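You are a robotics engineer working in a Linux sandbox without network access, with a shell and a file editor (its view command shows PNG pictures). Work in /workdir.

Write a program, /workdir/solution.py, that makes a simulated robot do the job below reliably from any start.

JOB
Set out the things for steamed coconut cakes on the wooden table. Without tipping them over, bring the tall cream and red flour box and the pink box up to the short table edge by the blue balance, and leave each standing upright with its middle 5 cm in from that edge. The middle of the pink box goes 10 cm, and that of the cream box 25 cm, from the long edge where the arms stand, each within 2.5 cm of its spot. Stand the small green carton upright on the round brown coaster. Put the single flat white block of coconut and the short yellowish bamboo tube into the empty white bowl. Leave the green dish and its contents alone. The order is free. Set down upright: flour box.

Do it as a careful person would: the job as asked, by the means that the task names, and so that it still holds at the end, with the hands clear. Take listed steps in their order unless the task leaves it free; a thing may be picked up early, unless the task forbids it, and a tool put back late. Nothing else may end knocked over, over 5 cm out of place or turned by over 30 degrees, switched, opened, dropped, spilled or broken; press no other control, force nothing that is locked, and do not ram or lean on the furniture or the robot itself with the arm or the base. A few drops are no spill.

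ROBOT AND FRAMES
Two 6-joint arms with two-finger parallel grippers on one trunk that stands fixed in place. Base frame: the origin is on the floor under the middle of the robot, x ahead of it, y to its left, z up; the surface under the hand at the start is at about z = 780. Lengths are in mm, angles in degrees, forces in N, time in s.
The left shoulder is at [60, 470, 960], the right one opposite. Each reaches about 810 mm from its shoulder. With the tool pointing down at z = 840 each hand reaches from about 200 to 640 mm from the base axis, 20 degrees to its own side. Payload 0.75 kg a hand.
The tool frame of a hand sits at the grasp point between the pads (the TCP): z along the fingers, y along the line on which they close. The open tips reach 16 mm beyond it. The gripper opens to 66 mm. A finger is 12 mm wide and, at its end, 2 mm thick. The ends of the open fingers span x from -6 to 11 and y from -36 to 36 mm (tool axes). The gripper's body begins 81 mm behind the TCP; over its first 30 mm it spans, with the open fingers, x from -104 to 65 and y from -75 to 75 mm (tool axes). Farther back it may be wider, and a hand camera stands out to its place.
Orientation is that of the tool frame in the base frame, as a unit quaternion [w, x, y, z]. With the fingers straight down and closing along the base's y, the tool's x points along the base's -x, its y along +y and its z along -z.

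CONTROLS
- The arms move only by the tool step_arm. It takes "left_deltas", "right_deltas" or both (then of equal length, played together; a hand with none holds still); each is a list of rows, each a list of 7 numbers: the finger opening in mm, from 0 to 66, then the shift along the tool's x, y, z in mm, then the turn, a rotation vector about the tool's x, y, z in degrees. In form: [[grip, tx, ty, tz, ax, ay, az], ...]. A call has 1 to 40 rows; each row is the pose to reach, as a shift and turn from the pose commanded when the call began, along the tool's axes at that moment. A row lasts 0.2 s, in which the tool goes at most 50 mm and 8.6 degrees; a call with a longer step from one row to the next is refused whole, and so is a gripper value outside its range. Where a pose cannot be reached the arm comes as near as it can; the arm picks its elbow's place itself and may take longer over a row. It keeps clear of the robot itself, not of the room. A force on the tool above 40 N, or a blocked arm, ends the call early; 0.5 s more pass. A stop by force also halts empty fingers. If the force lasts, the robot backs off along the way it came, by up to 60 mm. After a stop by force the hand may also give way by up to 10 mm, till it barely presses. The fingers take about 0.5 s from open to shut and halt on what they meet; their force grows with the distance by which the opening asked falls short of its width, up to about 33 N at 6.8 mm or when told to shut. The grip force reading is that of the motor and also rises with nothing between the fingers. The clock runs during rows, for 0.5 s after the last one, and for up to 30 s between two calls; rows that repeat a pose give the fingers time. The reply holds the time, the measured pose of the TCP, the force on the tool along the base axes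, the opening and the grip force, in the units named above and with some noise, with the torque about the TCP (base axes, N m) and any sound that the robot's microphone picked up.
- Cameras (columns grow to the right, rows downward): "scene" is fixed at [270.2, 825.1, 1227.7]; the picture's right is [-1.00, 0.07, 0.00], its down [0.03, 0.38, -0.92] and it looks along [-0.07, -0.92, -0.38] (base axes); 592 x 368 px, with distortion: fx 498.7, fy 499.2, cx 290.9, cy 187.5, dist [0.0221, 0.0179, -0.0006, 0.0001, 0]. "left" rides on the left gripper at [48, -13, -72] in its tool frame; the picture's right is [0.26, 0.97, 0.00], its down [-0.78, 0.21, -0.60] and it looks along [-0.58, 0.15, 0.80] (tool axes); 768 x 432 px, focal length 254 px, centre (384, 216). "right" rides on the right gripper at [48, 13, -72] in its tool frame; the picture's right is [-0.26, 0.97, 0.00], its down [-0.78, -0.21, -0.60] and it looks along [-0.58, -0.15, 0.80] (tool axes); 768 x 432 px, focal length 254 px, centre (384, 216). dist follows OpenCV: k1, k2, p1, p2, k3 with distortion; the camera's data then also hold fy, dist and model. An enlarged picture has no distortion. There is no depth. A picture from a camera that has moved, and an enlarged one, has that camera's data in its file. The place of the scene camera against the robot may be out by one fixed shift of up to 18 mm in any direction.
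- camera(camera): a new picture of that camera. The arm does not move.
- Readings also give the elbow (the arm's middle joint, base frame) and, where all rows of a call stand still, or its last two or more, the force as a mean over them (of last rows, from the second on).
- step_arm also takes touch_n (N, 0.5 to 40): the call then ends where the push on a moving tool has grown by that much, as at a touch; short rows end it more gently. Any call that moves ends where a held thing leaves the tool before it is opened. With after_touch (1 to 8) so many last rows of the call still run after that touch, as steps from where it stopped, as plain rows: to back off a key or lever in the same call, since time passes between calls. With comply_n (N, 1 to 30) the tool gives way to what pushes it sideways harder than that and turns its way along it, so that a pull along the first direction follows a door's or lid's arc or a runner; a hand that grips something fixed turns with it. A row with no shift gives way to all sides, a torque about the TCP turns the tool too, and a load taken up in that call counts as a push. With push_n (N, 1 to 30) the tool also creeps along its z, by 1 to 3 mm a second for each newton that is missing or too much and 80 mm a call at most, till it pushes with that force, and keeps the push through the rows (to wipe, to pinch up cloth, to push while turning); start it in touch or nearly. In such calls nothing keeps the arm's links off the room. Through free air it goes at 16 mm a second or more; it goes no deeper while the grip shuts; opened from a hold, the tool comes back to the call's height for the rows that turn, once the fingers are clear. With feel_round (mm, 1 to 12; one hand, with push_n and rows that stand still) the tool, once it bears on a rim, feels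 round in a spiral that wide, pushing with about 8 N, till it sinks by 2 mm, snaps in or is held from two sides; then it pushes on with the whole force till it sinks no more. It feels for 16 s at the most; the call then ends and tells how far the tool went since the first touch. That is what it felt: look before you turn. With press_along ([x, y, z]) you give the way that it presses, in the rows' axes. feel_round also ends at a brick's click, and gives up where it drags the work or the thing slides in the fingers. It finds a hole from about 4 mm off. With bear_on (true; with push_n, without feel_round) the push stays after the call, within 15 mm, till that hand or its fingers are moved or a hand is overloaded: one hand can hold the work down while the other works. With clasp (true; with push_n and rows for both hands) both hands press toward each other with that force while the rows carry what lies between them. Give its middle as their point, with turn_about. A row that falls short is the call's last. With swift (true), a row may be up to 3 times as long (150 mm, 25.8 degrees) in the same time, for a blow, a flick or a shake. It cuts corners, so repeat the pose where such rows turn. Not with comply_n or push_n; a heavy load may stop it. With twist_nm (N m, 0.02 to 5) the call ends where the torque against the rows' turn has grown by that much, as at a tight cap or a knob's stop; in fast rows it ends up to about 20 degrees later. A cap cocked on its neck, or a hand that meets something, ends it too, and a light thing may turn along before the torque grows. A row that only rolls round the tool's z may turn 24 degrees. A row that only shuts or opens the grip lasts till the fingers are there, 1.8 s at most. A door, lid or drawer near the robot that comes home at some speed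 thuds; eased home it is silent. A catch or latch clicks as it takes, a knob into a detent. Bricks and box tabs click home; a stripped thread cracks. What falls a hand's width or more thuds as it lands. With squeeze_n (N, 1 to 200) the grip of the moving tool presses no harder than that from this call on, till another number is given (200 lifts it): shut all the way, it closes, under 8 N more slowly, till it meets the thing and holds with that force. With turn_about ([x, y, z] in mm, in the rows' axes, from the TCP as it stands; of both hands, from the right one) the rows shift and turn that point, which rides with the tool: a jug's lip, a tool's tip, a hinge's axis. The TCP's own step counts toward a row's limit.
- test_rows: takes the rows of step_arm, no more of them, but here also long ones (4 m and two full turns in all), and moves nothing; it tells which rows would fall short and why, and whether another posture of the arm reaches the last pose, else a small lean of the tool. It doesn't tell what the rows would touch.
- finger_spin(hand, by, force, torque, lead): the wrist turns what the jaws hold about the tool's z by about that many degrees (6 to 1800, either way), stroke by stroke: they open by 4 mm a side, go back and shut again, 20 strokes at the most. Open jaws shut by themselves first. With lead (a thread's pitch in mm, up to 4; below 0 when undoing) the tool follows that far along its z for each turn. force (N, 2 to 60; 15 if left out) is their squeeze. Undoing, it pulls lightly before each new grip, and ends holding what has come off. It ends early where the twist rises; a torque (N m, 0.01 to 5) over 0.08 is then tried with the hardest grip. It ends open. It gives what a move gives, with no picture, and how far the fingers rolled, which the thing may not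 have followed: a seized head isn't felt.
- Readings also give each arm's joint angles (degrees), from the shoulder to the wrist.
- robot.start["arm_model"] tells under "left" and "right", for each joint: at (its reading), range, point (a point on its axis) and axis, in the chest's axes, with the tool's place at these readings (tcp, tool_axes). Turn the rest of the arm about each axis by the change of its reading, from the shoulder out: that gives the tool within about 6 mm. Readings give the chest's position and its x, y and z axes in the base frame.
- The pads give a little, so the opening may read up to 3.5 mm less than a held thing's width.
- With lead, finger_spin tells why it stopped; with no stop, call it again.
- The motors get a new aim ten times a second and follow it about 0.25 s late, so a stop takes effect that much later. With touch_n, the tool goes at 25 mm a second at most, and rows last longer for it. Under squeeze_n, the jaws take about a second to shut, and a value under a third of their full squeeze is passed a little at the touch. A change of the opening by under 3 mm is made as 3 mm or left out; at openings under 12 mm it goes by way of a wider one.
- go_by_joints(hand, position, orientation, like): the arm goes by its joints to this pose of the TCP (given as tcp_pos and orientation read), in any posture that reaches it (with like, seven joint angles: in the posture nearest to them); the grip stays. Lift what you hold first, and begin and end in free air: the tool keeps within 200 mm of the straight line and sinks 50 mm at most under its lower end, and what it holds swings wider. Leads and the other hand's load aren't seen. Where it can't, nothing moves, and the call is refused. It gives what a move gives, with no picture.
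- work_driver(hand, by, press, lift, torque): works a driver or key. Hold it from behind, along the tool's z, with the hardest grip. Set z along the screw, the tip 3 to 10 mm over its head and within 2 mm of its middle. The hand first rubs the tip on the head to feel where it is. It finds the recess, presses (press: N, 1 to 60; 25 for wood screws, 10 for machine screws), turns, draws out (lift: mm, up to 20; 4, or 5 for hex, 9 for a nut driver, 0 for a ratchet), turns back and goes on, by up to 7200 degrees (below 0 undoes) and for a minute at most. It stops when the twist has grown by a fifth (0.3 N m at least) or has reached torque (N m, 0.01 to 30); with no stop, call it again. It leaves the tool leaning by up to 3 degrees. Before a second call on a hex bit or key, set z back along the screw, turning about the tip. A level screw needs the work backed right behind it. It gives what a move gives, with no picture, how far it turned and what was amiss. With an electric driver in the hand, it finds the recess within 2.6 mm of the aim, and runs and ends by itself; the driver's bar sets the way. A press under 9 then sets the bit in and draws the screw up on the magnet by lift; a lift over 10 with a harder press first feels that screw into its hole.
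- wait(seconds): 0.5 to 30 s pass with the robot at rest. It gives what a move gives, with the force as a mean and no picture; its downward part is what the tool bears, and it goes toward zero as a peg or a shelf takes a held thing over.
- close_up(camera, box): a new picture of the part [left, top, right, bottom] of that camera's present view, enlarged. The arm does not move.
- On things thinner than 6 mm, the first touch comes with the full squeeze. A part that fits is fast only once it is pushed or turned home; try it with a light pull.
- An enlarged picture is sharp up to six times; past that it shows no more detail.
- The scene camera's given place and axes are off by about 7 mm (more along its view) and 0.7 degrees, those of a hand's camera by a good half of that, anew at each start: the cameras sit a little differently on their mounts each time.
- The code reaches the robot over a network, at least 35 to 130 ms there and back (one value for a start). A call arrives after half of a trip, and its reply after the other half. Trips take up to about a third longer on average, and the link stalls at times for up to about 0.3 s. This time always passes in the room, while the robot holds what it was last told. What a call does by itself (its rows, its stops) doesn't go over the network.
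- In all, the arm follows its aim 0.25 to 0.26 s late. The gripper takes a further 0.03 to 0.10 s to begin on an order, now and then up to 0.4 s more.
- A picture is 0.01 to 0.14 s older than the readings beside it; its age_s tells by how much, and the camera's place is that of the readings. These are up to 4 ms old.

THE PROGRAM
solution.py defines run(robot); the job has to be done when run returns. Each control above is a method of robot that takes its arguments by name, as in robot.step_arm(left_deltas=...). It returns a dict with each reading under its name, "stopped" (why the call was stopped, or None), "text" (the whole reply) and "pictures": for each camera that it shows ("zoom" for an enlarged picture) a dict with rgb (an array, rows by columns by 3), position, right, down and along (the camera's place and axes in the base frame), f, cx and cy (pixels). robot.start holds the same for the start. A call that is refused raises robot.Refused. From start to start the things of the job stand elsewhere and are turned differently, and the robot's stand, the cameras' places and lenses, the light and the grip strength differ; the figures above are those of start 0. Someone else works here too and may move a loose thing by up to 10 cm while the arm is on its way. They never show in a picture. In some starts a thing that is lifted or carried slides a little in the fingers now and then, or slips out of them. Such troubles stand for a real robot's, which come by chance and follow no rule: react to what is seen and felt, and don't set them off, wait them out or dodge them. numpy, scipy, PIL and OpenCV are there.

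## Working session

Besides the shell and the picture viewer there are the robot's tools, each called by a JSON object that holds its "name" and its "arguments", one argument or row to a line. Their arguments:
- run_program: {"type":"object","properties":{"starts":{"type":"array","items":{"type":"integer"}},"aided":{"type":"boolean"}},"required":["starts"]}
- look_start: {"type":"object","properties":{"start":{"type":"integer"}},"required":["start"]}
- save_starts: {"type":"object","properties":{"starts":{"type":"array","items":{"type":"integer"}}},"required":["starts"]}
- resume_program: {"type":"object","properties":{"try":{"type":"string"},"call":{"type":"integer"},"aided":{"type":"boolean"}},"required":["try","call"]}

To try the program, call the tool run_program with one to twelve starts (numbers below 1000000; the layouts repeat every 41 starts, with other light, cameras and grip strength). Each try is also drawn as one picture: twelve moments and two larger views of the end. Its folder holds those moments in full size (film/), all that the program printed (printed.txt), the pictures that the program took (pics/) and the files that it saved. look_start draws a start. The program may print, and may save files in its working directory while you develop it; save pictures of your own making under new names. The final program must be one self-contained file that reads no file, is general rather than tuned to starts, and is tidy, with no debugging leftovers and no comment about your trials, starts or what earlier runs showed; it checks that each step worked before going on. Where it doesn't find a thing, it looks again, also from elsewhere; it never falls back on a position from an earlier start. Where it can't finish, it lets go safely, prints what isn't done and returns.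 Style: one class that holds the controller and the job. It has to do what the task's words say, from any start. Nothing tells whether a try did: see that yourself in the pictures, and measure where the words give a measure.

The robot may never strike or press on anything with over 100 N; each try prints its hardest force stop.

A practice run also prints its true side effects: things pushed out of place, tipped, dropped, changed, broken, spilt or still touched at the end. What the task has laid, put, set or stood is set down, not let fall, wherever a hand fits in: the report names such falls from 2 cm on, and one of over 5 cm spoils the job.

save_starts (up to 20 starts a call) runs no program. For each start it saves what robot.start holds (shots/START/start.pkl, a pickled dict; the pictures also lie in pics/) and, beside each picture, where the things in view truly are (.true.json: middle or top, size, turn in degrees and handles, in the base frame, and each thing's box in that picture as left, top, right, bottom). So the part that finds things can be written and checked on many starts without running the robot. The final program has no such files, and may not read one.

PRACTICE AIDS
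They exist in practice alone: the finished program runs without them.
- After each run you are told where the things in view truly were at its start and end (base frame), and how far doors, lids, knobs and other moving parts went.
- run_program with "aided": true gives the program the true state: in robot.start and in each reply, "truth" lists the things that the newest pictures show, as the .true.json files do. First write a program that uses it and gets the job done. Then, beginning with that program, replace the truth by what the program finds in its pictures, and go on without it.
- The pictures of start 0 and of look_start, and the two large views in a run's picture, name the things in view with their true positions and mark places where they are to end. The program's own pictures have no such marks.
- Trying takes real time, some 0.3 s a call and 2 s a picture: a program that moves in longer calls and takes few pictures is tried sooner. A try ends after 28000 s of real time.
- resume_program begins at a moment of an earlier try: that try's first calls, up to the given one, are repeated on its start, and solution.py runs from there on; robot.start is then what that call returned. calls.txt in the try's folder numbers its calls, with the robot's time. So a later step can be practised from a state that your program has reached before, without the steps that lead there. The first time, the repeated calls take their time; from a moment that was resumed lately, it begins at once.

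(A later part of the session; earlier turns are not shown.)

```bash
cd /workdir && wc -l src/*.py dev/dbg.py && cat mk.sh && cat src/a_base.py src/b_shapes.py
```

```text
   87 src/a_base.py
  310 src/b_shapes.py
  371 src/c_see.py
  250 src/d_plan.py
  328 src/e_act.py
   87 dev/dbg.py
 1433 total
cd /workdir; cat src/*.py > solution.py; [ "$1" = clean ] || cat dev/dbg.py >> solution.py; python3 -c "import ast;ast.parse(open('/workdir/solution.py').read())"
"""Sets out the things for steamed coconut cakes.

The hand cameras fit the outlines of known shapes to picture edges. One filter holds the places
of the things together with the errors of the arms. Lengths are in mm and angles in degrees.
A hand pose is (x, y, z, heading, tilt): the fingers always close along a level line.
"""
import itertools
from types import SimpleNamespace as Record

import cv2
import numpy as np
from scipy.spatial import ConvexHull
from scipy.spatial.transform import Rotation

TABLE_Z = 780.0
OPEN = 66.0
UP = np.array([0.0, 0.0, 1.0])
DOWNWARD = np.diag([-1.0, 1.0, -1.0])


# ---------------------------------------------------------------- geometry

def turned(vector):
    return Rotation.from_rotvec(vector, degrees=True).as_matrix()


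def turn_of(axes):
    return Rotation.from_matrix(axes).as_rotvec(degrees=True)


def levelling(axes):
    """The small turn that brings the steepest of these axes upright."""
    k = abs(axes[2]).argmax()
    return np.degrees(np.cross(axes[:, k] * np.sign(axes[2, k]), UP))


def wrapped(angle, period=360):
    return (angle + period / 2) % period - period / 2


def norm(vectors):
    return np.sqrt(np.einsum('...i,...i', vectors, vectors))


def grid(*ranges):
    return np.stack(np.meshgrid(*ranges, indexing='ij'), -1).reshape(-1, len(ranges))


def frames(poses):
    """Tool places and axes of hand poses."""
    axes = Rotation.from_euler('ZY', poses[..., 3:] * [1, -1], degrees=True).as_matrix()
    return poses[..., :3], axes @ DOWNWARD


def pose_of(place, axes):
    heading = np.arctan2(-axes[0, 1], axes[1, 1])
    ahead = axes[0, 2] * np.cos(heading) + axes[1, 2] * np.sin(heading)
    return np.r_[place, np.degrees([heading, np.arctan2(ahead, -axes[2, 2])])]


def forward(arm, joints):
    """Tool place and axes for the angles of waist, shoulder, elbow, forearm, wrist and tool."""
    upper = Rotation.from_euler('ZY', joints[..., :2], degrees=True).as_matrix()
    fore = upper @ turned(joints[..., 2:3] * [0, 1, 0])
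    tool = fore @ Rotation.from_euler('ZYZ', joints[..., 3:], degrees=True).as_matrix()
    return arm.shoulder + sum(l * a[..., 2] for l, a in zip(arm.links, (upper, fore, tool))), tool


def inverse(arm, place, axes):
    """Elbow-up joint angles for tool frames, with the places of elbow and wrist."""
    first, second, third = arm.links
    along, across = axes[..., 2], axes[..., 1]
    wrist = place - third * along
    x, y, z = np.moveaxis(wrist - arm.shoulder, -1, 0)
    waist = np.arctan2(y, x)
    cosine = (x * x + y * y + z * z - first ** 2 - second ** 2) / (2 * first * second)
    bend = np.arccos(np.clip(cosine, -1, 1))
    lean = np.arctan2(np.hypot(x, y), z) - np.arctan2(second * np.sin(bend), first + second * np.cos(bend))
    upper, fore = (np.stack([np.sin(a) * np.cos(waist), np.sin(a) * np.sin(waist), np.cos(a)], -1)
                   for a in (lean, lean + bend))
    side = np.stack([-np.sin(waist), np.cos(waist), 0 * waist], -1)
    hinge = np.cross(fore, along)
    roll = np.arctan2((side * along).sum(-1), (np.cross(side, fore) * along).sum(-1))
    pitch = np.arctan2(norm(hinge), (fore * along).sum(-1))
    twist = np.arctan2((np.cross(hinge, across) * along).sum(-1), (hinge * across).sum(-1))
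    joints = np.degrees(np.stack([waist, lean, bend, roll, pitch, twist], -1))
    return joints, arm.shoulder + first * upper, wrist


def cuboid(length, width, height, middle=(0, 0, 0)):
    return grid(*[(-0.5, 0.5)] * 3) * [length, width, height] + middle


def lathe(profile, sides=32):
    """Corners of a round body from (radius, height) pairs."""
    angle = np.arange(sides) * 2 * np.pi / sides
    return np.vstack([np.c_[r * np.cos(angle), r * np.sin(angle), np.full(sides, z)] for r, z in profile])


def shape(parts, step, keep=None):
    """Bounding planes, edge samples and inner points of one or more convex parts."""
    planes, samples = [], []
    for corners in parts:
        hull = ConvexHull(corners)
        planes.append(np.unique(hull.equations.round(5) + 0.0, axis=0).astype(np.float32))
        for face, (triangle, neighbours) in enumerate(zip(hull.simplices, hull.neighbors)):
            for k, other in enumerate(neighbours):
                one, two = hull.equations[[face, other], :3]
                if other > face and one @ two < 0.99999:
                    start, end = corners[np.delete(triangle, k)]
                    count = max(1, round(norm(end - start) / step))
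                    samples += [(start + (end - start) * (i + 0.5) / count, (end - start) / count, one, two)
                                for i in range(count)]
    samples = np.array([s for s in samples if keep is None or keep(*s[0])], np.float32)
    point, stretch, one, two = samples.transpose(1, 0, 2)
    return Record(planes=planes, point=point, stretch=stretch, one=one, two=two, sharp=(one * two).sum(1) < 0.7)


def block(size, colour, share):
    """A kind of thing has a telling colour, which fills at least a certain share of its picture."""
    return Record(size=np.array(size, float), round=False, colour=colour, share=share, room=[((0, 0, 0), size)],
                  coarse=shape([cuboid(*size)], size[0] / 4), fine=shape([cuboid(*size)], size[0] / 16))


def vessel(profile, colour, share, sides=32, heap=0):
    width, height = 2 * max(r for r, _ in profile), 2 * profile[-1][1]
    return Record(size=np.array([width, width, height], float), round=True, colour=colour, share=share,
                  room=[((0, 0, heap / 2), (width, height + heap))],
                  coarse=shape([lathe(profile, 16 + sides // 4)], 25), fine=shape([lathe(profile, sides)], 8))


def fixture(parts, keep, colour, room):
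    return Record(size=np.zeros(3), round=True, colour=colour, share=0.5, room=room,
                  coarse=shape(parts, 25, keep), fine=shape(parts, 10, keep))


# In the order in which they are sought. The room that a thing takes is a list of middles and sizes:
# of a box (three numbers) or of a drum (two). The table's origin is its corner by the balance,
# and the room that it takes is the balance's; the steamer's origin is the foot of its axis.
KINDS = {
    'pink box': block((100, 40, 130), 'pink', 0.35),
    'flour box': block((120, 55, 180), 'red on cream', 0.12),
    'carton': block((55, 35, 110), 'green', 0.35),
    'bowl': vessel([(33, -35), (68, 0), (80, 35)], 'white', 0.7),
    'dish': vessel([(70, -15), (85, 15)], 'green', 0.35),
    'tray': vessel([(95, -15), (110, 15)], 'white', 0.3, heap=12),
    'steamer': fixture([cuboid(196, 253, 2, (0, 0, 1)), lathe([(129, 143), (129, 400)], 48)],
                       lambda x, y, z: 1.9 < z < 2.1 and x < 0 or 140 < z < 300, None,
                       [((0, 0, 300), (262, 320)), ((0, 0, 350), (70, 370, 50)), ((0, 0, 75), (120, 194, 150))]),
    'table': fixture([cuboid(850, 1500, 20, (425, 750, -10))], lambda x, y, z: z > -0.1 and x < 800 and y < 900,
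                     'wood', [((520, -250, 0), (640, 410, 260))]),
    'tube': vessel([(20, -35), (20, 35)], 'yellow', 0.4, 24),
    'coconut': block((60, 40, 16), 'white', 0.7),
    'coaster': vessel([(42, -3), (42, 3)], 'wood', 0.8),
}
FIXED = ('table', 'steamer')
POSTURES = [np.eye(3), turned([0, 90, 0]), turned([0, 0, 90]) @ turned([90, 0, 0])]   # standing, and lying on either side
BOWL_FLOOR = 15.0                                      # how high a flat thing lies in it
BOWL_WALL = np.array([(54, -10), (64, 0), (77, 32)])   # radius and height along its upper part
ROBOT_ROOM = (0, 0, 634), (352, 1300, 400)

# One finger, from the plane of its tip outward, in tool axes.
FINGER_TIP = np.array([[7.9, 0, 17], [-1.1, 0, 17], [7.9, 0.7, 17], [-1.1, 0.7, 17], [16.5, 3.4, -24.5],
                       [16.7, 17.5, -24.5], [-16.6, 4, -24.5], [-16.6, 17.5, -24.5]])
FINGER_ROOT = np.array([[x, y, z] for x, z in ((19, -35.5), (24, -42.5), (25, -48.5), (23, -53.5), (20, -57.5),
                                               (20, -69.5), (-22, -69.5), (-26, -49.5), (-17, -24.5), (16, -24.5))
                        for y in (4, 25 if z < -30 else 18)])
FINGERS = {side: Record(tip=shape([FINGER_TIP * [1, side, 1]], 2, lambda x, y, z: z > -22),
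                        whole=shape([FINGER_TIP * [1, side, 1], FINGER_ROOT * [1, side, 1]], 100))
           for side in (-1, 1)}

# Balls (x, y, z, radius) that fill a finger and the rest of the hand.
FINGER_BALLS = np.array([(3.5, 1, 13, 4.5), (2.5, 3, 3, 7), (-3, 6, -10, 8), (5, 6, -10, 8), (-8, 10, -25, 10),
                         (8, 10, -25, 10), (-11, 13, -47, 15), (11, 13, -47, 15)])
HAND_BALLS = np.array([(0, y, -80, 22) for y in (-56, -28, 0, 28, 56)] + [(48, y, -76, 13) for y in (-13, 13)]
                      + [(42, 0, -100, 26), (-45, 0, -100, 28), (-80, 0, -98, 30), (0, 0, -115, 42),
                         (0, 0, -158, 42), (0, 0, -200, 44)])


def half_height(name, axes):
    size = KINDS[name].size
    if KINDS[name].round:
        return (size[0] * norm(axes[2, :2]) + size[2] * abs(axes[2, 2])) / 2
    return abs(axes[2]) @ size / 2


def looks_round(name, axes):
    """Whether a thing is the same from above, however it is turned."""
    return KINDS[name].round and abs(axes[2, 2]) > 0.9


def righting(name, axes):
    """The quarter turn that stands a toppled box or carton up again; no turn for anything else."""
    toppled = name in ('pink box', 'flour box', 'carton') and axes[2, 2] < 0.5
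    return turned(90 * toppled * np.cross(axes[:, 2], UP))


def box_distance(points, middle, size):
    """Signed distance to a box or, where the size has two numbers, to a drum."""
    x, y, z = np.moveaxis(points - np.float32(middle), -1, 0)
    beyond = [abs(a) - length / 2 for a, length in zip((x, y, z) if len(size) == 3 else (np.hypot(x, y), z), size)]
    return np.sqrt(sum(np.maximum(b, 0) ** 2 for b in beyond)) + np.minimum(np.max(beyond, 0), 0)


def bowl_distance(points):
    flat = np.stack([norm(points[..., :2]), points[..., 2]], -1)[..., None, :] - BOWL_WALL[:-1]
    wall = np.diff(BOWL_WALL, axis=0)
    return norm(flat - ((flat * wall).sum(-1) / (wall ** 2).sum(1)).clip(0, 1)[..., None] * wall).min(-1) - 3.5


def skin(size, step=28):
    """Points on the edges of a box."""
    points = grid(*[np.linspace(-0.5, 0.5, int(np.ceil(length / step)) + 1) for length in size])
    return points[(abs(points) == 0.5).sum(1) > 1] * size


# ---------------------------------------------------------------- pictures

CELL = 4            # pixels to a cell of the depth maps
WAYS = 8            # bins of edge direction
FAR = 1e4           # depth where nothing is in the way


def prepared(picture):
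    """A picture in the forms that the fits use, with the distance to the next edge of each direction."""
    rgb = picture['rgb'].astype(np.float32)
    lab = cv2.cvtColor(cv2.GaussianBlur(rgb / 255, (0, 0), 0.8), cv2.COLOR_RGB2Lab)
    dx, dy = cv2.Sobel(lab, -1, 1, 0, scale=1 / 8), cv2.Sobel(lab, -1, 0, 1, scale=1 / 8)
    xx, xy, yy = (cv2.GaussianBlur((a * b).sum(2), (0, 0), 0.8) for a, b in ((dx, dx), (dx, dy), (dy, dy)))
    way = np.arctan2(2 * xy, xx - yy) / 2
    strength = np.sqrt(np.hypot(xx - yy, 2 * xy)) * 100
    edges = cv2.Canny(*((strength * f(way)).astype(np.int16) for f in (np.cos, np.sin)), 150, 220, L2gradient=True)
    gaps = [cv2.distanceTransform(1 - ((edges > 0) & (abs(wrapped(way - k * np.pi / WAYS, np.pi)) < 0.36))
                                  .astype(np.uint8), cv2.DIST_L2, 3) for k in range(WAYS)]
    logs = np.log(cv2.GaussianBlur(rgb, (0, 0), 1) + 8)
    height, width = way.shape
    middle = np.array([picture['cx'], picture['cy']]) - 0.5
    cells = (grid(np.arange(height // CELL), np.arange(width // CELL))[:, ::-1] + 0.5) * CELL - 0.5
    rays = np.c_[(cells - middle) / picture['f'], np.ones(len(cells))].astype(np.float32)
    return Record(lab=lab, gaps=np.array(gaps), tint=logs[..., ::2] - logs[..., 1:2], f=picture['f'], middle=middle,
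                  limit=np.array([width, height]) - 1, rays=rays.reshape(height // CELL, width // CELL, 3),
                  eye=np.array(picture['position']), axes=np.array([picture[k] for k in ('right', 'down', 'along')]).T)


def colours(view, wood):
    """Colour masks, judged against the table's wood so that the camera's cast drops out."""
    red, blue = np.moveaxis(view.tint - wood, -1, 0)
    pink, cream = (red > -0.05) & (blue > 0.33), (red > -0.5) & (blue > 0.07)
    return {'wood': (abs(red) < 0.16) & (abs(blue + red) < 0.2), 'pink': pink, 'green': red < -0.55,
            'red on cream': np.where(red > 0.18, 1, 0.11 * cream) * ~pink,
            'white': (red < -0.12) & (red > -0.5) & (blue > 0.17),
            'yellow': (red < 0.06) & (red > -0.4) & (blue + 1.2 * red < -0.11)}


def pixels(view, seen):
    """Pixels of points that are given in the camera's axes."""
    return seen[..., :2] / np.maximum(seen[..., 2:], 1) * view.f + view.middle


def indices(view, spots):
    column, row = np.moveaxis(np.rint(spots.clip(0, view.limit)).astype(int), -1, 0)
    return row, column


def depth_map(view, body, place, axes):
    eye = ((view.eye - place) @ axes).astype(np.float32)
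    rays = view.rays @ (view.axes.T @ axes).astype(np.float32)
    depth = np.full(rays.shape[:2], FAR, np.float32)
    for planes in body.planes:
        slope = np.tensordot(planes[:, :3], rays, (1, 2))
        reach = -(planes[:, :3] @ eye + planes[:, 3])[:, None, None] / np.where(slope == 0, 1e-9, slope)
        enter, leave = np.where(slope < 0, reach, 0).max(0), np.where(slope >= 0, reach, np.inf).min(0)
        depth = np.minimum(depth, np.where(enter < leave, enter, FAR))
    return cv2.erode(depth, np.ones((3, 3)))


def outline(view, body, places, axes, cover=None):
    """The edge samples of a body as a view shows them, for each of several places."""
    rays = body.point - ((view.eye - places) @ axes).astype(np.float32)[..., None, :]
    to_view = (axes.T @ view.axes).astype(np.float32)
    one, two = ((rays * normal).sum(-1) < 0 for normal in (body.one, body.two))
    outward = np.cross(body.stretch, rays)
    outward *= np.sign((outward * (body.one + body.two)).sum(-1, keepdims=True))
    seen, normal = rays @ to_view, (outward @ to_view)[..., :2]
    depth, spots, span = np.maximum(seen[..., 2], 1), pixels(view, seen), norm(normal) + 1e-6
    weight = ((one != two) + 0.4 * (one & two & body.sharp)) * span / norm(rays)
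    shown = (depth > 15) & (spots > 3).all(-1) & (spots < view.limit - 3).all(-1)
    if cover is not None:
        row, column = indices(view, spots)
        shown &= cover[row // CELL, column // CELL] > depth - 6
    return Record(seen=seen, spots=spots, normal=normal / span[..., None], scale=view.f / depth,
                  rim=one != two, weight=weight * shown, total=weight.sum(-1))


def edge_hits(view, line, tolerance):
    """How well each sample of an outline meets a picture edge of its own direction."""
    way = np.rint(np.arctan2(line.normal[..., 1], line.normal[..., 0]) * WAYS / np.pi).astype(int) % WAYS
    return np.exp(-0.5 * (view.gaps[(way, *indices(view, line.spots))] / tolerance) ** 2)


def likeness(view, kind, body, places, axes, cover, slack, tinted=True):
    """For each place: the share of the thing's outline in sight, and how well edges and colour agree with it."""
    line = outline(view, body, places, axes, cover)
    shown, hits = line.weight.sum(-1) + 1e-6, line.weight * edge_hits(view, line, 1.2 + slack * line.scale)
    agreement = hits.sum(-1) / shown
    if tinted and kind.colour:
        mask, weight = view.colours[kind.colour], line.weight * line.rim
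        shift = line.normal * (2 + (4 + slack) * line.scale[..., None])
        inner, outer = (mask[indices(view, line.spots + way * shift)] for way in (-1, 1))
        if kind.colour == 'wood':
            agreement = (hits * (0.2 + 0.8 * inner)).sum(-1) / shown
        else:
            inner, outer = ((weight * side).sum(-1) / (weight.sum(-1) + 1e-6) for side in (inner, outer))
            agreement *= (0.3 + 0.7 * np.minimum(1, inner / kind.share)) * (1 - 0.6 * np.maximum(0, outer - 0.3))
    return shown / (line.total + 1e-6), agreement


def colour_votes(view, kind, feet, axes, cover):
    """For each place on the table: how much of the thing's colour is where it would be, and how little round it."""
    *spans, height = abs(axes) @ kind.size if abs(axes[2, 2]) < 0.9 else kind.size
    inner = grid(*[(-0.3, 0, 0.3)] * 2, (0.1, 0.35, 0.65, 0.9)) * [min(spans), min(spans), height]
    seen = (feet[:, None] + np.r_[inner, lathe([(max(spans) / 2 + 18, height / 2)], 12)] - view.eye) @ view.axes
    spots = pixels(view, seen)
    row, column = indices(view, spots)
    shown = (cover[row // CELL, column // CELL] > seen[..., 2] - 20) & ((spots > 0) & (spots < view.limit)).all(-1)
    hits = view.colours[kind.colour][row, column] * shown
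    return np.minimum(hits[:, :len(inner)].mean(1), kind.share + 0.2) - 0.4 * hits[:, len(inner):].mean(1)


def edge_offsets(view, spots, normals, spread):
    """Distance along each normal to the likeliest edge, and how distinct that edge is."""
    steps = np.arange(-int(3 * spread.max()) - 3, int(3 * spread.max()) + 4)
    across = spots[:, None] + normals[:, None] * steps[:, None]
    profile = sum(cv2.remap(view.lab, (across + side * normals[:, None, ::-1] * [1, -1]).astype(np.float32), None,
                            cv2.INTER_LINEAR, borderMode=cv2.BORDER_REPLICATE) for side in (-1.5, 0, 1.5)) / 3
    slope = norm(profile[:, 2:] - profile[:, :-2]) / 2
    before, here, after = slope[:, :-2], slope[:, 1:-1], slope[:, 2:]
    distinct = ((here >= before) & (here > after)) * here ** 2 / (here ** 2 + 16)
    best = np.arange(len(spots)), (distinct * np.exp(-0.5 * (steps[2:-2] / (1.5 * spread[:, None])) ** 2)).argmax(1)
    fraction = 0.5 * (before - after)[best] / np.minimum((before - 2 * here + after)[best], -1e-6)
    return steps[2:-2][best[1]] + fraction.clip(-1, 1), distinct[best]


def edge_terms(view, line, blur):
    """For the samples in sight: places, gradients and edge offsets (all in mm), tolerances and weights."""
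    shown = line.weight > 0
    seen, normal, scale, weight = line.seen[shown], line.normal[shown], line.scale[shown], line.weight[shown]
    spread = np.minimum(0.6 + blur * scale, 14)
    offset, distinct = edge_offsets(view, line.spots[shown], normal, spread)
    gradient = np.c_[normal, -(normal * seen[:, :2]).sum(1) / seen[:, 2]] @ view.axes.T
    weight = weight * min(1 / 12, 20 / weight.sum()) * distinct
    return view.eye + seen @ view.axes.T, gradient, offset / scale, spread / scale, weight


def robust_step(slopes, offsets, tolerances, weights, information, pull):
    """One Gauss-Newton step with a prior, in which outliers lose their weight."""
    step = np.zeros(len(pull))
    for _ in range(4):
        weight = weights / (1 + ((offsets - slopes @ step) / (1.2 * tolerances)) ** 2) ** 2 / tolerances ** 2
        total = slopes.T @ (slopes * weight[:, None]) + information
        step = np.linalg.solve(total, slopes.T @ (weight * offsets) + information @ pull)
    return step, total


def camera_mount(view, opening):
    """The true place and axes of a hand camera in tool axes, from the outlines of its fingers."""
    def tips(shift=0):
        for side, finger in FINGERS.items():
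            line = outline(view, finger.tip, np.array([0, side * opening / 2, 0]) - shift, np.eye(3))
            line.weight *= line.rim
            yield line

    eye, axes = view.eye, view.axes
    shifts = grid(np.arange(-11, 12), np.arange(-11, 12), np.arange(-14, 15, 2)) @ axes.T
    score = np.concatenate([sum((line.weight * edge_hits(view, line, 2.0)).sum(-1) / line.total for line in tips(part))
                            for part in np.array_split(shifts, 16)])
    error = np.r_[shifts[score.argmax()], 0, 0, 0]
    for blur in (0.6, 0.6, 0.3, 0.2, 0.2, 0.2):
        view.eye, view.axes = eye + error[:3], turned(error[3:]) @ axes
        terms = [edge_terms(view, line, blur) for line in tips()]
        points, gradient, offsets, tolerances, weights = map(np.concatenate, zip(*terms))
        slopes = -np.c_[gradient, np.radians(np.cross(points - view.eye, gradient))]
        information = np.diag(np.repeat([5.0, 0.4], 3) ** -2)
        error += robust_step(slopes, offsets, tolerances, 2 * weights, information, -error)[0]
    return eye + error[:3], turned(error[3:]) @ axes


def straight_lines(view):
    """Normals of the planes through the camera and the straight edges of the room, with weights."""
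    grey = (view.lab[..., 0] * 2.55).clip(0, 255).astype(np.uint8)
    ends = cv2.createLineSegmentDetector().detect(grey)[0].reshape(-1, 2, 2)
    length = norm(ends[:, 0] - ends[:, 1])
    row, column = indices(view, ends.mean(1))
    keep = (length > 14) & (view.own[row // CELL, column // CELL] == FAR)
    rays = np.dstack([(ends[keep] - view.middle) / view.f, np.ones((keep.sum(), 2))])
    normals = np.cross(rays[:, 0], rays[:, 1])
    return normals / norm(normals)[:, None], np.minimum(length[keep], 100) / 100
```

```bash
cd /workdir && cat src/c_see.py
```

```text
# ---------------------------------------------------------------- the job

# Standard deviations for the filter.
ARM_DOUBT = np.array([0.8, 0.7, 0.7, 3, 3, 3, 7, 5, 4, 1, 1, 1])  # joint offsets, shift of the foot, turn of the tool
TIP_DOUBT = 4.0                                                   # what these add up to at the fingertips
VIEW_DOUBT = np.array([1.2, 1.2, 1.2, 0.3, 0.3, 0.3])             # what they leave open in one picture
RESTING = np.array([6, 6, 0.3, 0.2, 0.2, 6])                      # a thing just found on a level support

FRICTION = np.array([0.15, 0.25, 0.38, 0.1, 0.22, 0.1])           # how far each joint trails its command
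SHOULDER_FRICTION, SHOULDER_SAG = 0.0019, 0.0035                  # and the shoulder, for each mm of reach
SURVEY = {'left': [(350, 80, 1100, -35, 15), (250, 70, 1110, -15, -2), (300, 270, 1130, -15, 22),
                   (230, 340, 1120, 0, -3)],
          'right': [(340, -130, 1110, 15, 20), (250, -130, 1120, 15, -2), (340, -320, 1140, 15, 20),
                    (230, -360, 1130, 5, -6)]}
CARRY = 24.0                                                      # things travel this far above the table
MARGINS = 2, -3                                                   # round the hand's generous model, as a rule and at need
PINCHES = (36, 0), (22, 0), (30, 8)                               # how far below the top and short of the middle
BOX_SPOTS = {'pink box': (100, 50), 'flour box': (250, 50)}       # from the table's corner
BASES = {'pink box': 'table', 'flour box': 'table', 'carton': 'coaster', 'coconut': 'bowl', 'tube': 'bowl'}
SQUEEZE = {'pink box': 14, 'flour box': 16, 'carton': 14, 'coconut': 11, 'tube': 11}   # in N; card buckles under more


class CakeTable:
    """Controller and job. A step that fails raises RuntimeError, and the job plans anew from what it sees."""

    def __init__(self, robot):
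        self.robot = robot
        self.random = np.random.default_rng(0)
        self.things = {}
        self.slots = {name: slice(24 + 6 * i, 30 + 6 * i) for i, name in enumerate(KINDS)}
        self.state = np.zeros(24 + 6 * len(KINDS))
        self.prior = self.state.copy()
        self.covariance = np.diag(np.r_[ARM_DOUBT, ARM_DOUBT, np.tile(RESTING, len(KINDS))] ** 2)
        self.false_alarms = dict.fromkeys(KINDS, 0)
        self.placings = dict.fromkeys(BASES, 0)
        self.detours = dict.fromkeys(BASES, 0)
        self.least_margin = MARGINS[0]
        self.arms = [self.new_arm('left', 0), self.new_arm('right', 12)]

    def new_arm(self, name, slot):
        start = self.robot.start
        model = start['arm_model'][name]
        points = np.array(model['point'] + [model['tcp']]) + start['chest position']
        arm = Record(name=name, slot=slice(slot, slot + 12), shoulder=points[1], drift=np.zeros(6), held=None,
                     links=norm(np.diff(points[1::2], axis=0)), residual=np.zeros(6), grip=OPEN, wood=None, way_out=0,
                     home=np.array(SURVEY[name][-1], float))
        self.read(arm, start)
        arm.command, arm.bias = arm.joints, -self.lag(arm, arm.joints)
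        place, axes = forward(arm, arm.joints)
        view = prepared(start['pictures'][name])
        view.eye, view.axes = (view.eye - place) @ axes, axes.T @ view.axes
        arm.mount = camera_mount(view, arm.opening)
        slopes = self.tool_slopes(arm, arm.joints)[:3] / TIP_DOUBT
        self.covariance[arm.slot, arm.slot] = np.linalg.inv(np.diag(ARM_DOUBT ** -2) + slopes.T @ slopes)
        return arm

    def read(self, arm, reply):
        w, x, y, z = reply[arm.name + '_orientation']
        axes = Rotation.from_quat([x, y, z, w]).as_matrix()
        arm.joints = inverse(arm, np.array(reply[arm.name + '_tcp_pos']), axes)[0]
        arm.opening = reply[arm.name + '_gripper_width']

    # ------------------------------------------------------------ estimates

    def tool(self, arm, joints, residual=np.zeros(6), change=0):
        """Where the tool truly is at these joint readings."""
        error = self.state[arm.slot] + change
        place, axes = forward(arm, joints + error[..., :6])
        return place + error[..., 6:9] + residual[:3], turned(residual[3:]) @ axes @ turned(error[..., 9:])

    def tool_slopes(self, arm, joints):
        """How the tool shifts and turns with each of the arm's errors."""
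        places, axes = self.tool(arm, joints, change=np.r_[np.zeros((1, 12)), np.eye(12) / 100])
        return np.c_[places[1:] - places[0], turn_of(axes[1:] @ axes[0].T)].T * 100

    def joints_for(self, arm, poses):
        """The joint readings at which the tool truly has these poses, with the places of elbow and wrist."""
        error, (place, axes) = self.state[arm.slot], frames(poses)
        joints, elbow, wrist = inverse(arm, place - error[6:9] - arm.residual[:3],
                                       turned(-arm.residual[3:]) @ axes @ turned(-error[9:]))
        return joints - error[:6], elbow, wrist

    def pose(self, arm):
        pose = pose_of(*self.tool(arm, arm.joints, arm.residual))
        pose[3] = arm.joints[0] + wrapped(pose[3] - arm.joints[0])
        return pose

    def where(self, name):
        """The middle and the axes of a thing."""
        for arm in self.arms:
            if arm.held and arm.held.name == name:
                place, axes = self.tool(arm, arm.joints, arm.residual)
                return place + axes @ arm.held.place, axes @ arm.held.axes
        thing, change = self.things[name], self.state[self.slots[name]]
        return thing.place + change[:3], turned(change[3:]) @ thing.axes

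    def enter(self, name, place, axes):
        """Start the estimate of a thing afresh."""
        slot = self.slots[name]
        self.things[name] = Record(place=np.array(place, float), axes=axes, lost=False, fell=False,
                                   in_bowl=self.over_base(name, place, 'bowl', 65))
        self.state[slot] = self.prior[slot] = self.covariance[slot] = self.covariance[:, slot] = 0
        self.covariance[slot, slot] = np.diag(RESTING ** 2)

    def known(self, name):
        return name in self.things and not self.things[name].lost

    def settled(self):
        """The things that stand free at a known place."""
        held = [arm.held.name for arm in self.arms if arm.held]
        return [name for name, thing in self.things.items() if not (thing.lost or thing.in_bowl or name in held)]

    def over_base(self, name, places, base, radius):
        """Whether the thing belongs on or in this base and would be over it at these places."""
        return BASES.get(name) == base and base in self.things and norm((places - self.where(base)[0])[..., :2]) < radius

    def support(self, name, places):
        """The height of what a thing would stand on at these places."""
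        floor = BOWL_FLOOR + sum(KINDS['coconut'].size[2] for other, thing in self.things.items()
                                 if thing.in_bowl and other != name)
        return (TABLE_Z + KINDS['coaster'].size[2] * self.over_base(name, places, 'coaster', 42)
                + floor * self.over_base(name, places, 'bowl', 45))

    # ------------------------------------------------------------ seeing

    def aim(self, view):
        """Put a view's camera where the present estimate has it."""
        view.tool, axes = self.tool(view.arm, view.joints, view.error)
        view.eye, view.axes = view.tool + axes @ view.arm.mount[0], axes @ view.arm.mount[1]
        return axes

    def snap(self, arm):
        """A new picture, with the parts of it that the fingers hide."""
        self.read(arm, self.robot.wait(seconds=0.5))
        view = prepared(self.robot.camera(camera=arm.name)['pictures'][arm.name])
        view.arm, view.joints, view.error, view.lines, view.depths = arm, arm.joints, np.zeros(6), None, {}
        axes = self.aim(view)
        view.own = np.min([depth_map(view, finger.whole, view.tool + axes[:, 1] * side * arm.opening / 2, axes)
                           for side, finger in FINGERS.items()], 0)
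        if arm.wood is not None:
            view.colours = colours(view, arm.wood)
        arm.view = view
        return view

    def cover(self, view, name):
        """The depth map of all that may hide this thing."""
        maps, hollow = [view.own], name in self.things and (self.things[name].in_bowl or self.things[name].fell)
        for other, thing in self.things.items():
            if other not in (name, 'table') and not thing.lost and not (other == 'bowl' and hollow):
                place, axes = self.where(other)
                if other not in view.depths or norm(view.depths[other][0] - place + view.eye) > 2:
                    view.depths[other] = place - view.eye, depth_map(view, KINDS[other].coarse, place, axes)
                maps.append(view.depths[other][1])
        return np.min(maps, 0)

    def adjust(self, views, blurs, final=False):
        """Fit arms and things to the edges in the views. A final fit becomes the prior of later ones."""
        count = len(self.state)
        total = information = np.diag(np.r_[np.ones(count), np.tile(VIEW_DOUBT, len(views))] ** -2)
        information[:count, :count] = np.linalg.inv(self.covariance)
        for blur in blurs:
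            terms = [(np.zeros((1, len(information))), [0], [1], [0])]
            for i, view in enumerate(views):
                self.aim(view)
                moves = np.zeros((6, len(information)))
                moves[:, view.arm.slot] = self.tool_slopes(view.arm, view.joints)
                moves[:, count + 6 * i:count + 6 * i + 6] = np.eye(6)
                if view.lines:
                    normals = view.lines[0] @ view.axes.T
                    nearest = np.eye(3)[abs(normals).argmin(1)]
                    terms.append((np.cross(normals, nearest) @ moves[3:], -np.degrees((normals * nearest).sum(1)),
                                  np.full(len(normals), 0.35 + 0.1 * blur), view.lines[1] / 4))
                for name in self.settled():
                    place, axes = self.where(name)
                    line = outline(view, KINDS[name].fine, place, axes, self.cover(view, name))
                    if line.weight.any():
                        points, gradient, *rest = edge_terms(view, line, blur)
                        slopes = -np.c_[gradient, np.radians(np.cross(points - view.tool, gradient))] @ moves
                        slopes[:, self.slots[name]] = np.c_[gradient, np.radians(np.cross(points - place, gradient))]
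                        terms.append((slopes, *rest))
            pull = np.r_[self.prior - self.state, -np.ravel([view.error for view in views])]
            step, total = robust_step(*map(np.concatenate, zip(*terms)), information, pull)
            self.state += step[:count]
            for view, change in zip(views, step[count:].reshape(-1, 6)):
                view.error += change
                self.aim(view)
        if final:
            self.prior, self.covariance = self.state.copy(), np.linalg.inv(total)[:count, :count]

    def agreement(self, views, name, place, axes, tinted=True):
        """How much of a thing at this place the views would show in all, and how well they agree with it."""
        shown, fit = np.array([likeness(view, KINDS[name], KINDS[name].fine, place, axes, self.cover(view, name),
                                        1.2, tinted) for view in views]).T
        return shown.sum(), shown @ fit / shown.sum()

    def region(self, name):
        """A grid of the places where a thing may be."""
        low, high = {'table': ((100, -650), (400, -150)), 'steamer': ((550, -450), (950, 250))}.get(
            name, ((180, -520), (780, 600)))
        if name in self.things:
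            low, high = self.where(name)[0][:2] + [[-130], [135]]
        return grid(np.arange(low[0], high[0], 10), np.arange(low[1], high[1], 10), [TABLE_Z])

    def search(self, views, name, axes, nearby=False):
        """The score, place and axes with which a thing in this posture agrees best with the views."""
        kind, places, half = KINDS[name], self.region(name), half_height(name, axes)
        covers, spins = [self.cover(view, name) for view in views], not looks_round(name, axes)

        def scores(places, yaw, slack):
            places[:, 2] = self.support(name, places) + half
            return sum(shown * (fit - 0.3) for shown, fit in (
                likeness(view, kind, kind.coarse, places, turned(UP * yaw) @ axes, cover, slack)
                for view, cover in zip(views, covers)))

        def refined(place, yaw, step):
            near = place + grid(*[np.arange(-3, 4) * step] * 2, [0])
            yaws = yaw + np.arange(-2, 3) * 1.5 * step if spins else [0]
            score = np.array([scores(near, yaw, 0.4 + 0.6 * step) for yaw in yaws])
            turn, spot = np.unravel_index(score.argmax(), score.shape)
            return score.max(), near[spot], yaws[turn]

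        if nearby:
            found = [refined(self.where(name)[0], 0, 2)]
        else:
            if kind.colour not in (None, 'wood'):
                votes = sum(colour_votes(view, kind, places, axes, cover) for view, cover in zip(views, covers))
                places = places[np.argsort(-votes)[:300 if spins else 1500]]
            yaws = np.arange(0, 180, 15) if spins else [0]
            score, found = np.array([scores(places, yaw, 5) for yaw in yaws]), []
            for _ in range(4):
                turn, spot = np.unravel_index(score.argmax(), score.shape)
                found.append(refined(places[spot], yaws[turn], 3))
                score[:, norm(places - places[spot]) < 15] = -np.inf
        score, place, yaw = refined(*max(found, key=lambda entry: entry[0])[1:], 0.8)
        return score, place, turned(UP * yaw) @ axes

    def find(self, views, name, least=0.52):
        """Enter a thing where the views show it, if they do. One that has fallen may be lying."""
        former = self.things.get(name)
        fell = former and former.fell
        postures = POSTURES[:3 - KINDS[name].round] if fell else [former.axes if former else np.eye(3)]
        _, place, axes = max((self.search(views, name, axes) for axes in postures), key=lambda entry: entry[0])
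        if fell and abs(axes[2, 2]) < 0.5 and axes[:, 2] @ (place - former.place) < 0:
            axes = turned(180 * UP) @ axes      # its top points away from where it stood
        shown, fit = self.agreement(views, name, place, axes)
        if shown > min(0.9, 0.2 + 0.25 * len(views)) and fit > least:
            self.enter(name, place, axes)
            return True
        return False

    def level(self, arm, views):
        """A first estimate of an arm's error from the square lines of the room, and its camera's tint of wood."""
        turns = grid(*[np.arange(-10, 10.5, 1.0)] * 3)
        score, axes = 0, turned(turns).astype(np.float32)
        for view in views:
            view.lines = straight_lines(view)
            normals = (view.lines[0] @ arm.mount[1].T).astype(np.float32)
            miss = abs((self.aim(view).astype(np.float32) @ axes) @ normals.T).min(1)
            score = score + np.exp(-0.5 * (miss / 0.018) ** 2) @ view.lines[1]
        self.state[arm.slot][9:] = turns[(score * np.exp(-(turns ** 2).sum(1) / 800)).argmax()]
        tints = np.vstack([view.tint[::CELL, ::CELL][view.own == FAR] for view in views])
        arm.wood = np.median(tints[(tints[:, 0] > 0.15) & (tints[:, 1] < -0.25)], 0)
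        for view in views:
            view.colours = colours(view, arm.wood)

    def map_table(self, views):
        for arm in self.arms:
            self.level(arm, [view for view in views if view.arm is arm])
        self.adjust(views, (8, 8, 5, 3, 2))
        for least in (0.52, 0.4, 0.52):
            for name in KINDS:
                if name not in self.things and self.find(views, name, least):
                    self.adjust(views, (3, 1.5))
            for name in self.settled():
                if self.agreement(views, name, *self.where(name))[1] < 0.52:
                    del self.things[name]
        self.adjust(views, (1.5, 0.8, 0.5, 0.5), final=True)

    def recheck(self, view, name, wanted):
        """Seek a thing that a view does not show well at its place: first close by, then farther off."""
        shown, fit = self.agreement([view], name, *self.where(name), tinted=False)
        if shown > 0.25 and fit < wanted:
            _, place, axes = self.search([view], name, self.where(name)[1], nearby=True)
            better = self.agreement([view], name, place, axes, tinted=False)[1]
            if better > max(0.6, fit + 0.12):
                self.enter(name, place, axes)
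            if better < 0.75 and not self.find([view], name, max(0.55, better + 0.15)):
                self.things[name].lost = better < 0.45 and shown > 0.25 * (1 + self.false_alarms[name])

    def recheck_hold(self, view):
        """Fit the held thing anew, as it may have slid or swung between the pads."""
        held, tool_axes = view.arm.held, self.aim(view)
        kind, across = KINDS[held.name], tool_axes[:, 1]
        place, axes = tool_axes @ held.place, tool_axes @ held.axes
        before = likeness(view, kind, kind.fine, view.tool + place, axes, view.own, 1.5, False)[1]
        for step, lowest in ((3, -14), (1, -3)) if before < 0.9 else ():
            shifts, options = step * grid(np.arange(-3, 4), np.arange(lowest, 3)) @ [np.cross(across, UP), UP], []
            for swing in np.arange(-8, 9) * step:
                places, turn = turned(across * swing) @ place + shifts, turned(across * swing)
                shown, fit = likeness(view, kind, kind.fine, view.tool + places, turn @ axes, view.own, step, False)
                score = shown * (fit - 0.3) - (abs(swing) + norm(shifts * [2, 2, 0.5])) / 600
                options.append((score.max(), places[score.argmax()], turn @ axes))
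            _, place, axes = max(options, key=lambda option: option[0])
        after = likeness(view, kind, kind.fine, view.tool + place, axes, view.own, 1.5, False)[1]
        if after > max(0.55, before + (0.35 if held.name == 'coconut' else 0.1)):
            view.arm.held = self.hold(held, place @ tool_axes, tool_axes.T @ axes)

    def look(self, arm, watch=None):
        """Take a picture and bring the estimates up to date. Tells which things are not where they were."""
        view = self.snap(arm)
        standing = [name for name in self.settled() if name not in FIXED]
        before = {name: self.where(name) for name in standing}
        if arm.held:
            before[arm.held.name] = self.where(arm.held.name)
            self.recheck_hold(view)
        if watch in standing:
            slot = self.slots[watch]
            self.covariance[slot, slot] += np.diag((RESTING * [0.4, 0.4, 0, 0, 0, 0.4]) ** 2)
        self.adjust([view], (2.5, 1.5))
        for name in standing:
            self.recheck(view, name, 0.85 if name == watch else 0.6)
        self.adjust([view], (2, 1, 0.5, 0.5), final=True)
        arm.residual = view.error
        moved = [name for name, (place, axes) in before.items() if self.things[name].lost
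                 or norm(self.where(name)[0] - place) > (8 if name in BASES else 12)
                 or not looks_round(name, axes) and abs(self.where(name)[1][:, 1] @ axes[:, 1]) < 0.985]
        for thing in self.things.values():
            thing.lost |= thing.in_bowl and 'bowl' in moved
        return moved

    def viewpoint(self, arm, places, worth):
        """The pose from which a hand sees the most of these places past its fingers, and how much that is."""
        reach = 480 if 'steamer' in self.things else 370
        poses = self.random.uniform((220, -480, 1040, -70, -10), (reach, 480, 1150, 70, 40), (500, 5))
        poses = poses[self.strain(arm, poses, OPEN)[0] < 1]
        tool, axes = frames(poses)
        seen = (places - (tool + axes @ arm.mount[0])[:, None]) @ (axes @ arm.mount[1])
        gain = (self.in_sight(arm.view, seen, arm.view.own) * np.minimum(1, 400 / norm(seen)) ** 2) @ worth
        return gain.max(), poses[gain.argmax()]

    @staticmethod
    def in_sight(view, seen, cover):
        spots = pixels(view, seen)
        row, column = indices(view, spots)
        return ((spots > 15) & (spots < view.limit - 15)).all(-1) & (cover[row // CELL, column // CELL] > seen[..., 2])

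    def unseen(self, views, name, places):
        """For each place, a worth that shrinks with each view that has shown it."""
        return 0.25 ** sum((self.in_sight(view, (places - view.eye) @ view.axes, self.cover(view, name))
                            for view in views), np.zeros(len(places)))

    def look_at(self, places, worth):
        """Take a picture from where either hand sees these places best."""
        _, pose, arm = max(((*self.viewpoint(arm, places, worth), arm) for arm in self.arms), key=lambda v: v[0])
        self.make_way(arm)
        self.move(arm, pose)
        self.look(arm)
        return arm.view

    def look_for(self, name, views=()):
        """Look from one place after another, at what has been seen least, till the thing turns up."""
        views, places = list(views), self.region(name)[::7] + UP * KINDS[name].size[2] / 2
        former = self.where(name)[0] if name in self.things else None
        for _ in range(4):
            views.append(self.look_at(places, self.unseen(views, name, places)))
            if self.find(views, name):
                self.false_alarms[name] += former is not None and norm(self.where(name)[0] - former) < 8
                return True
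        return False
```

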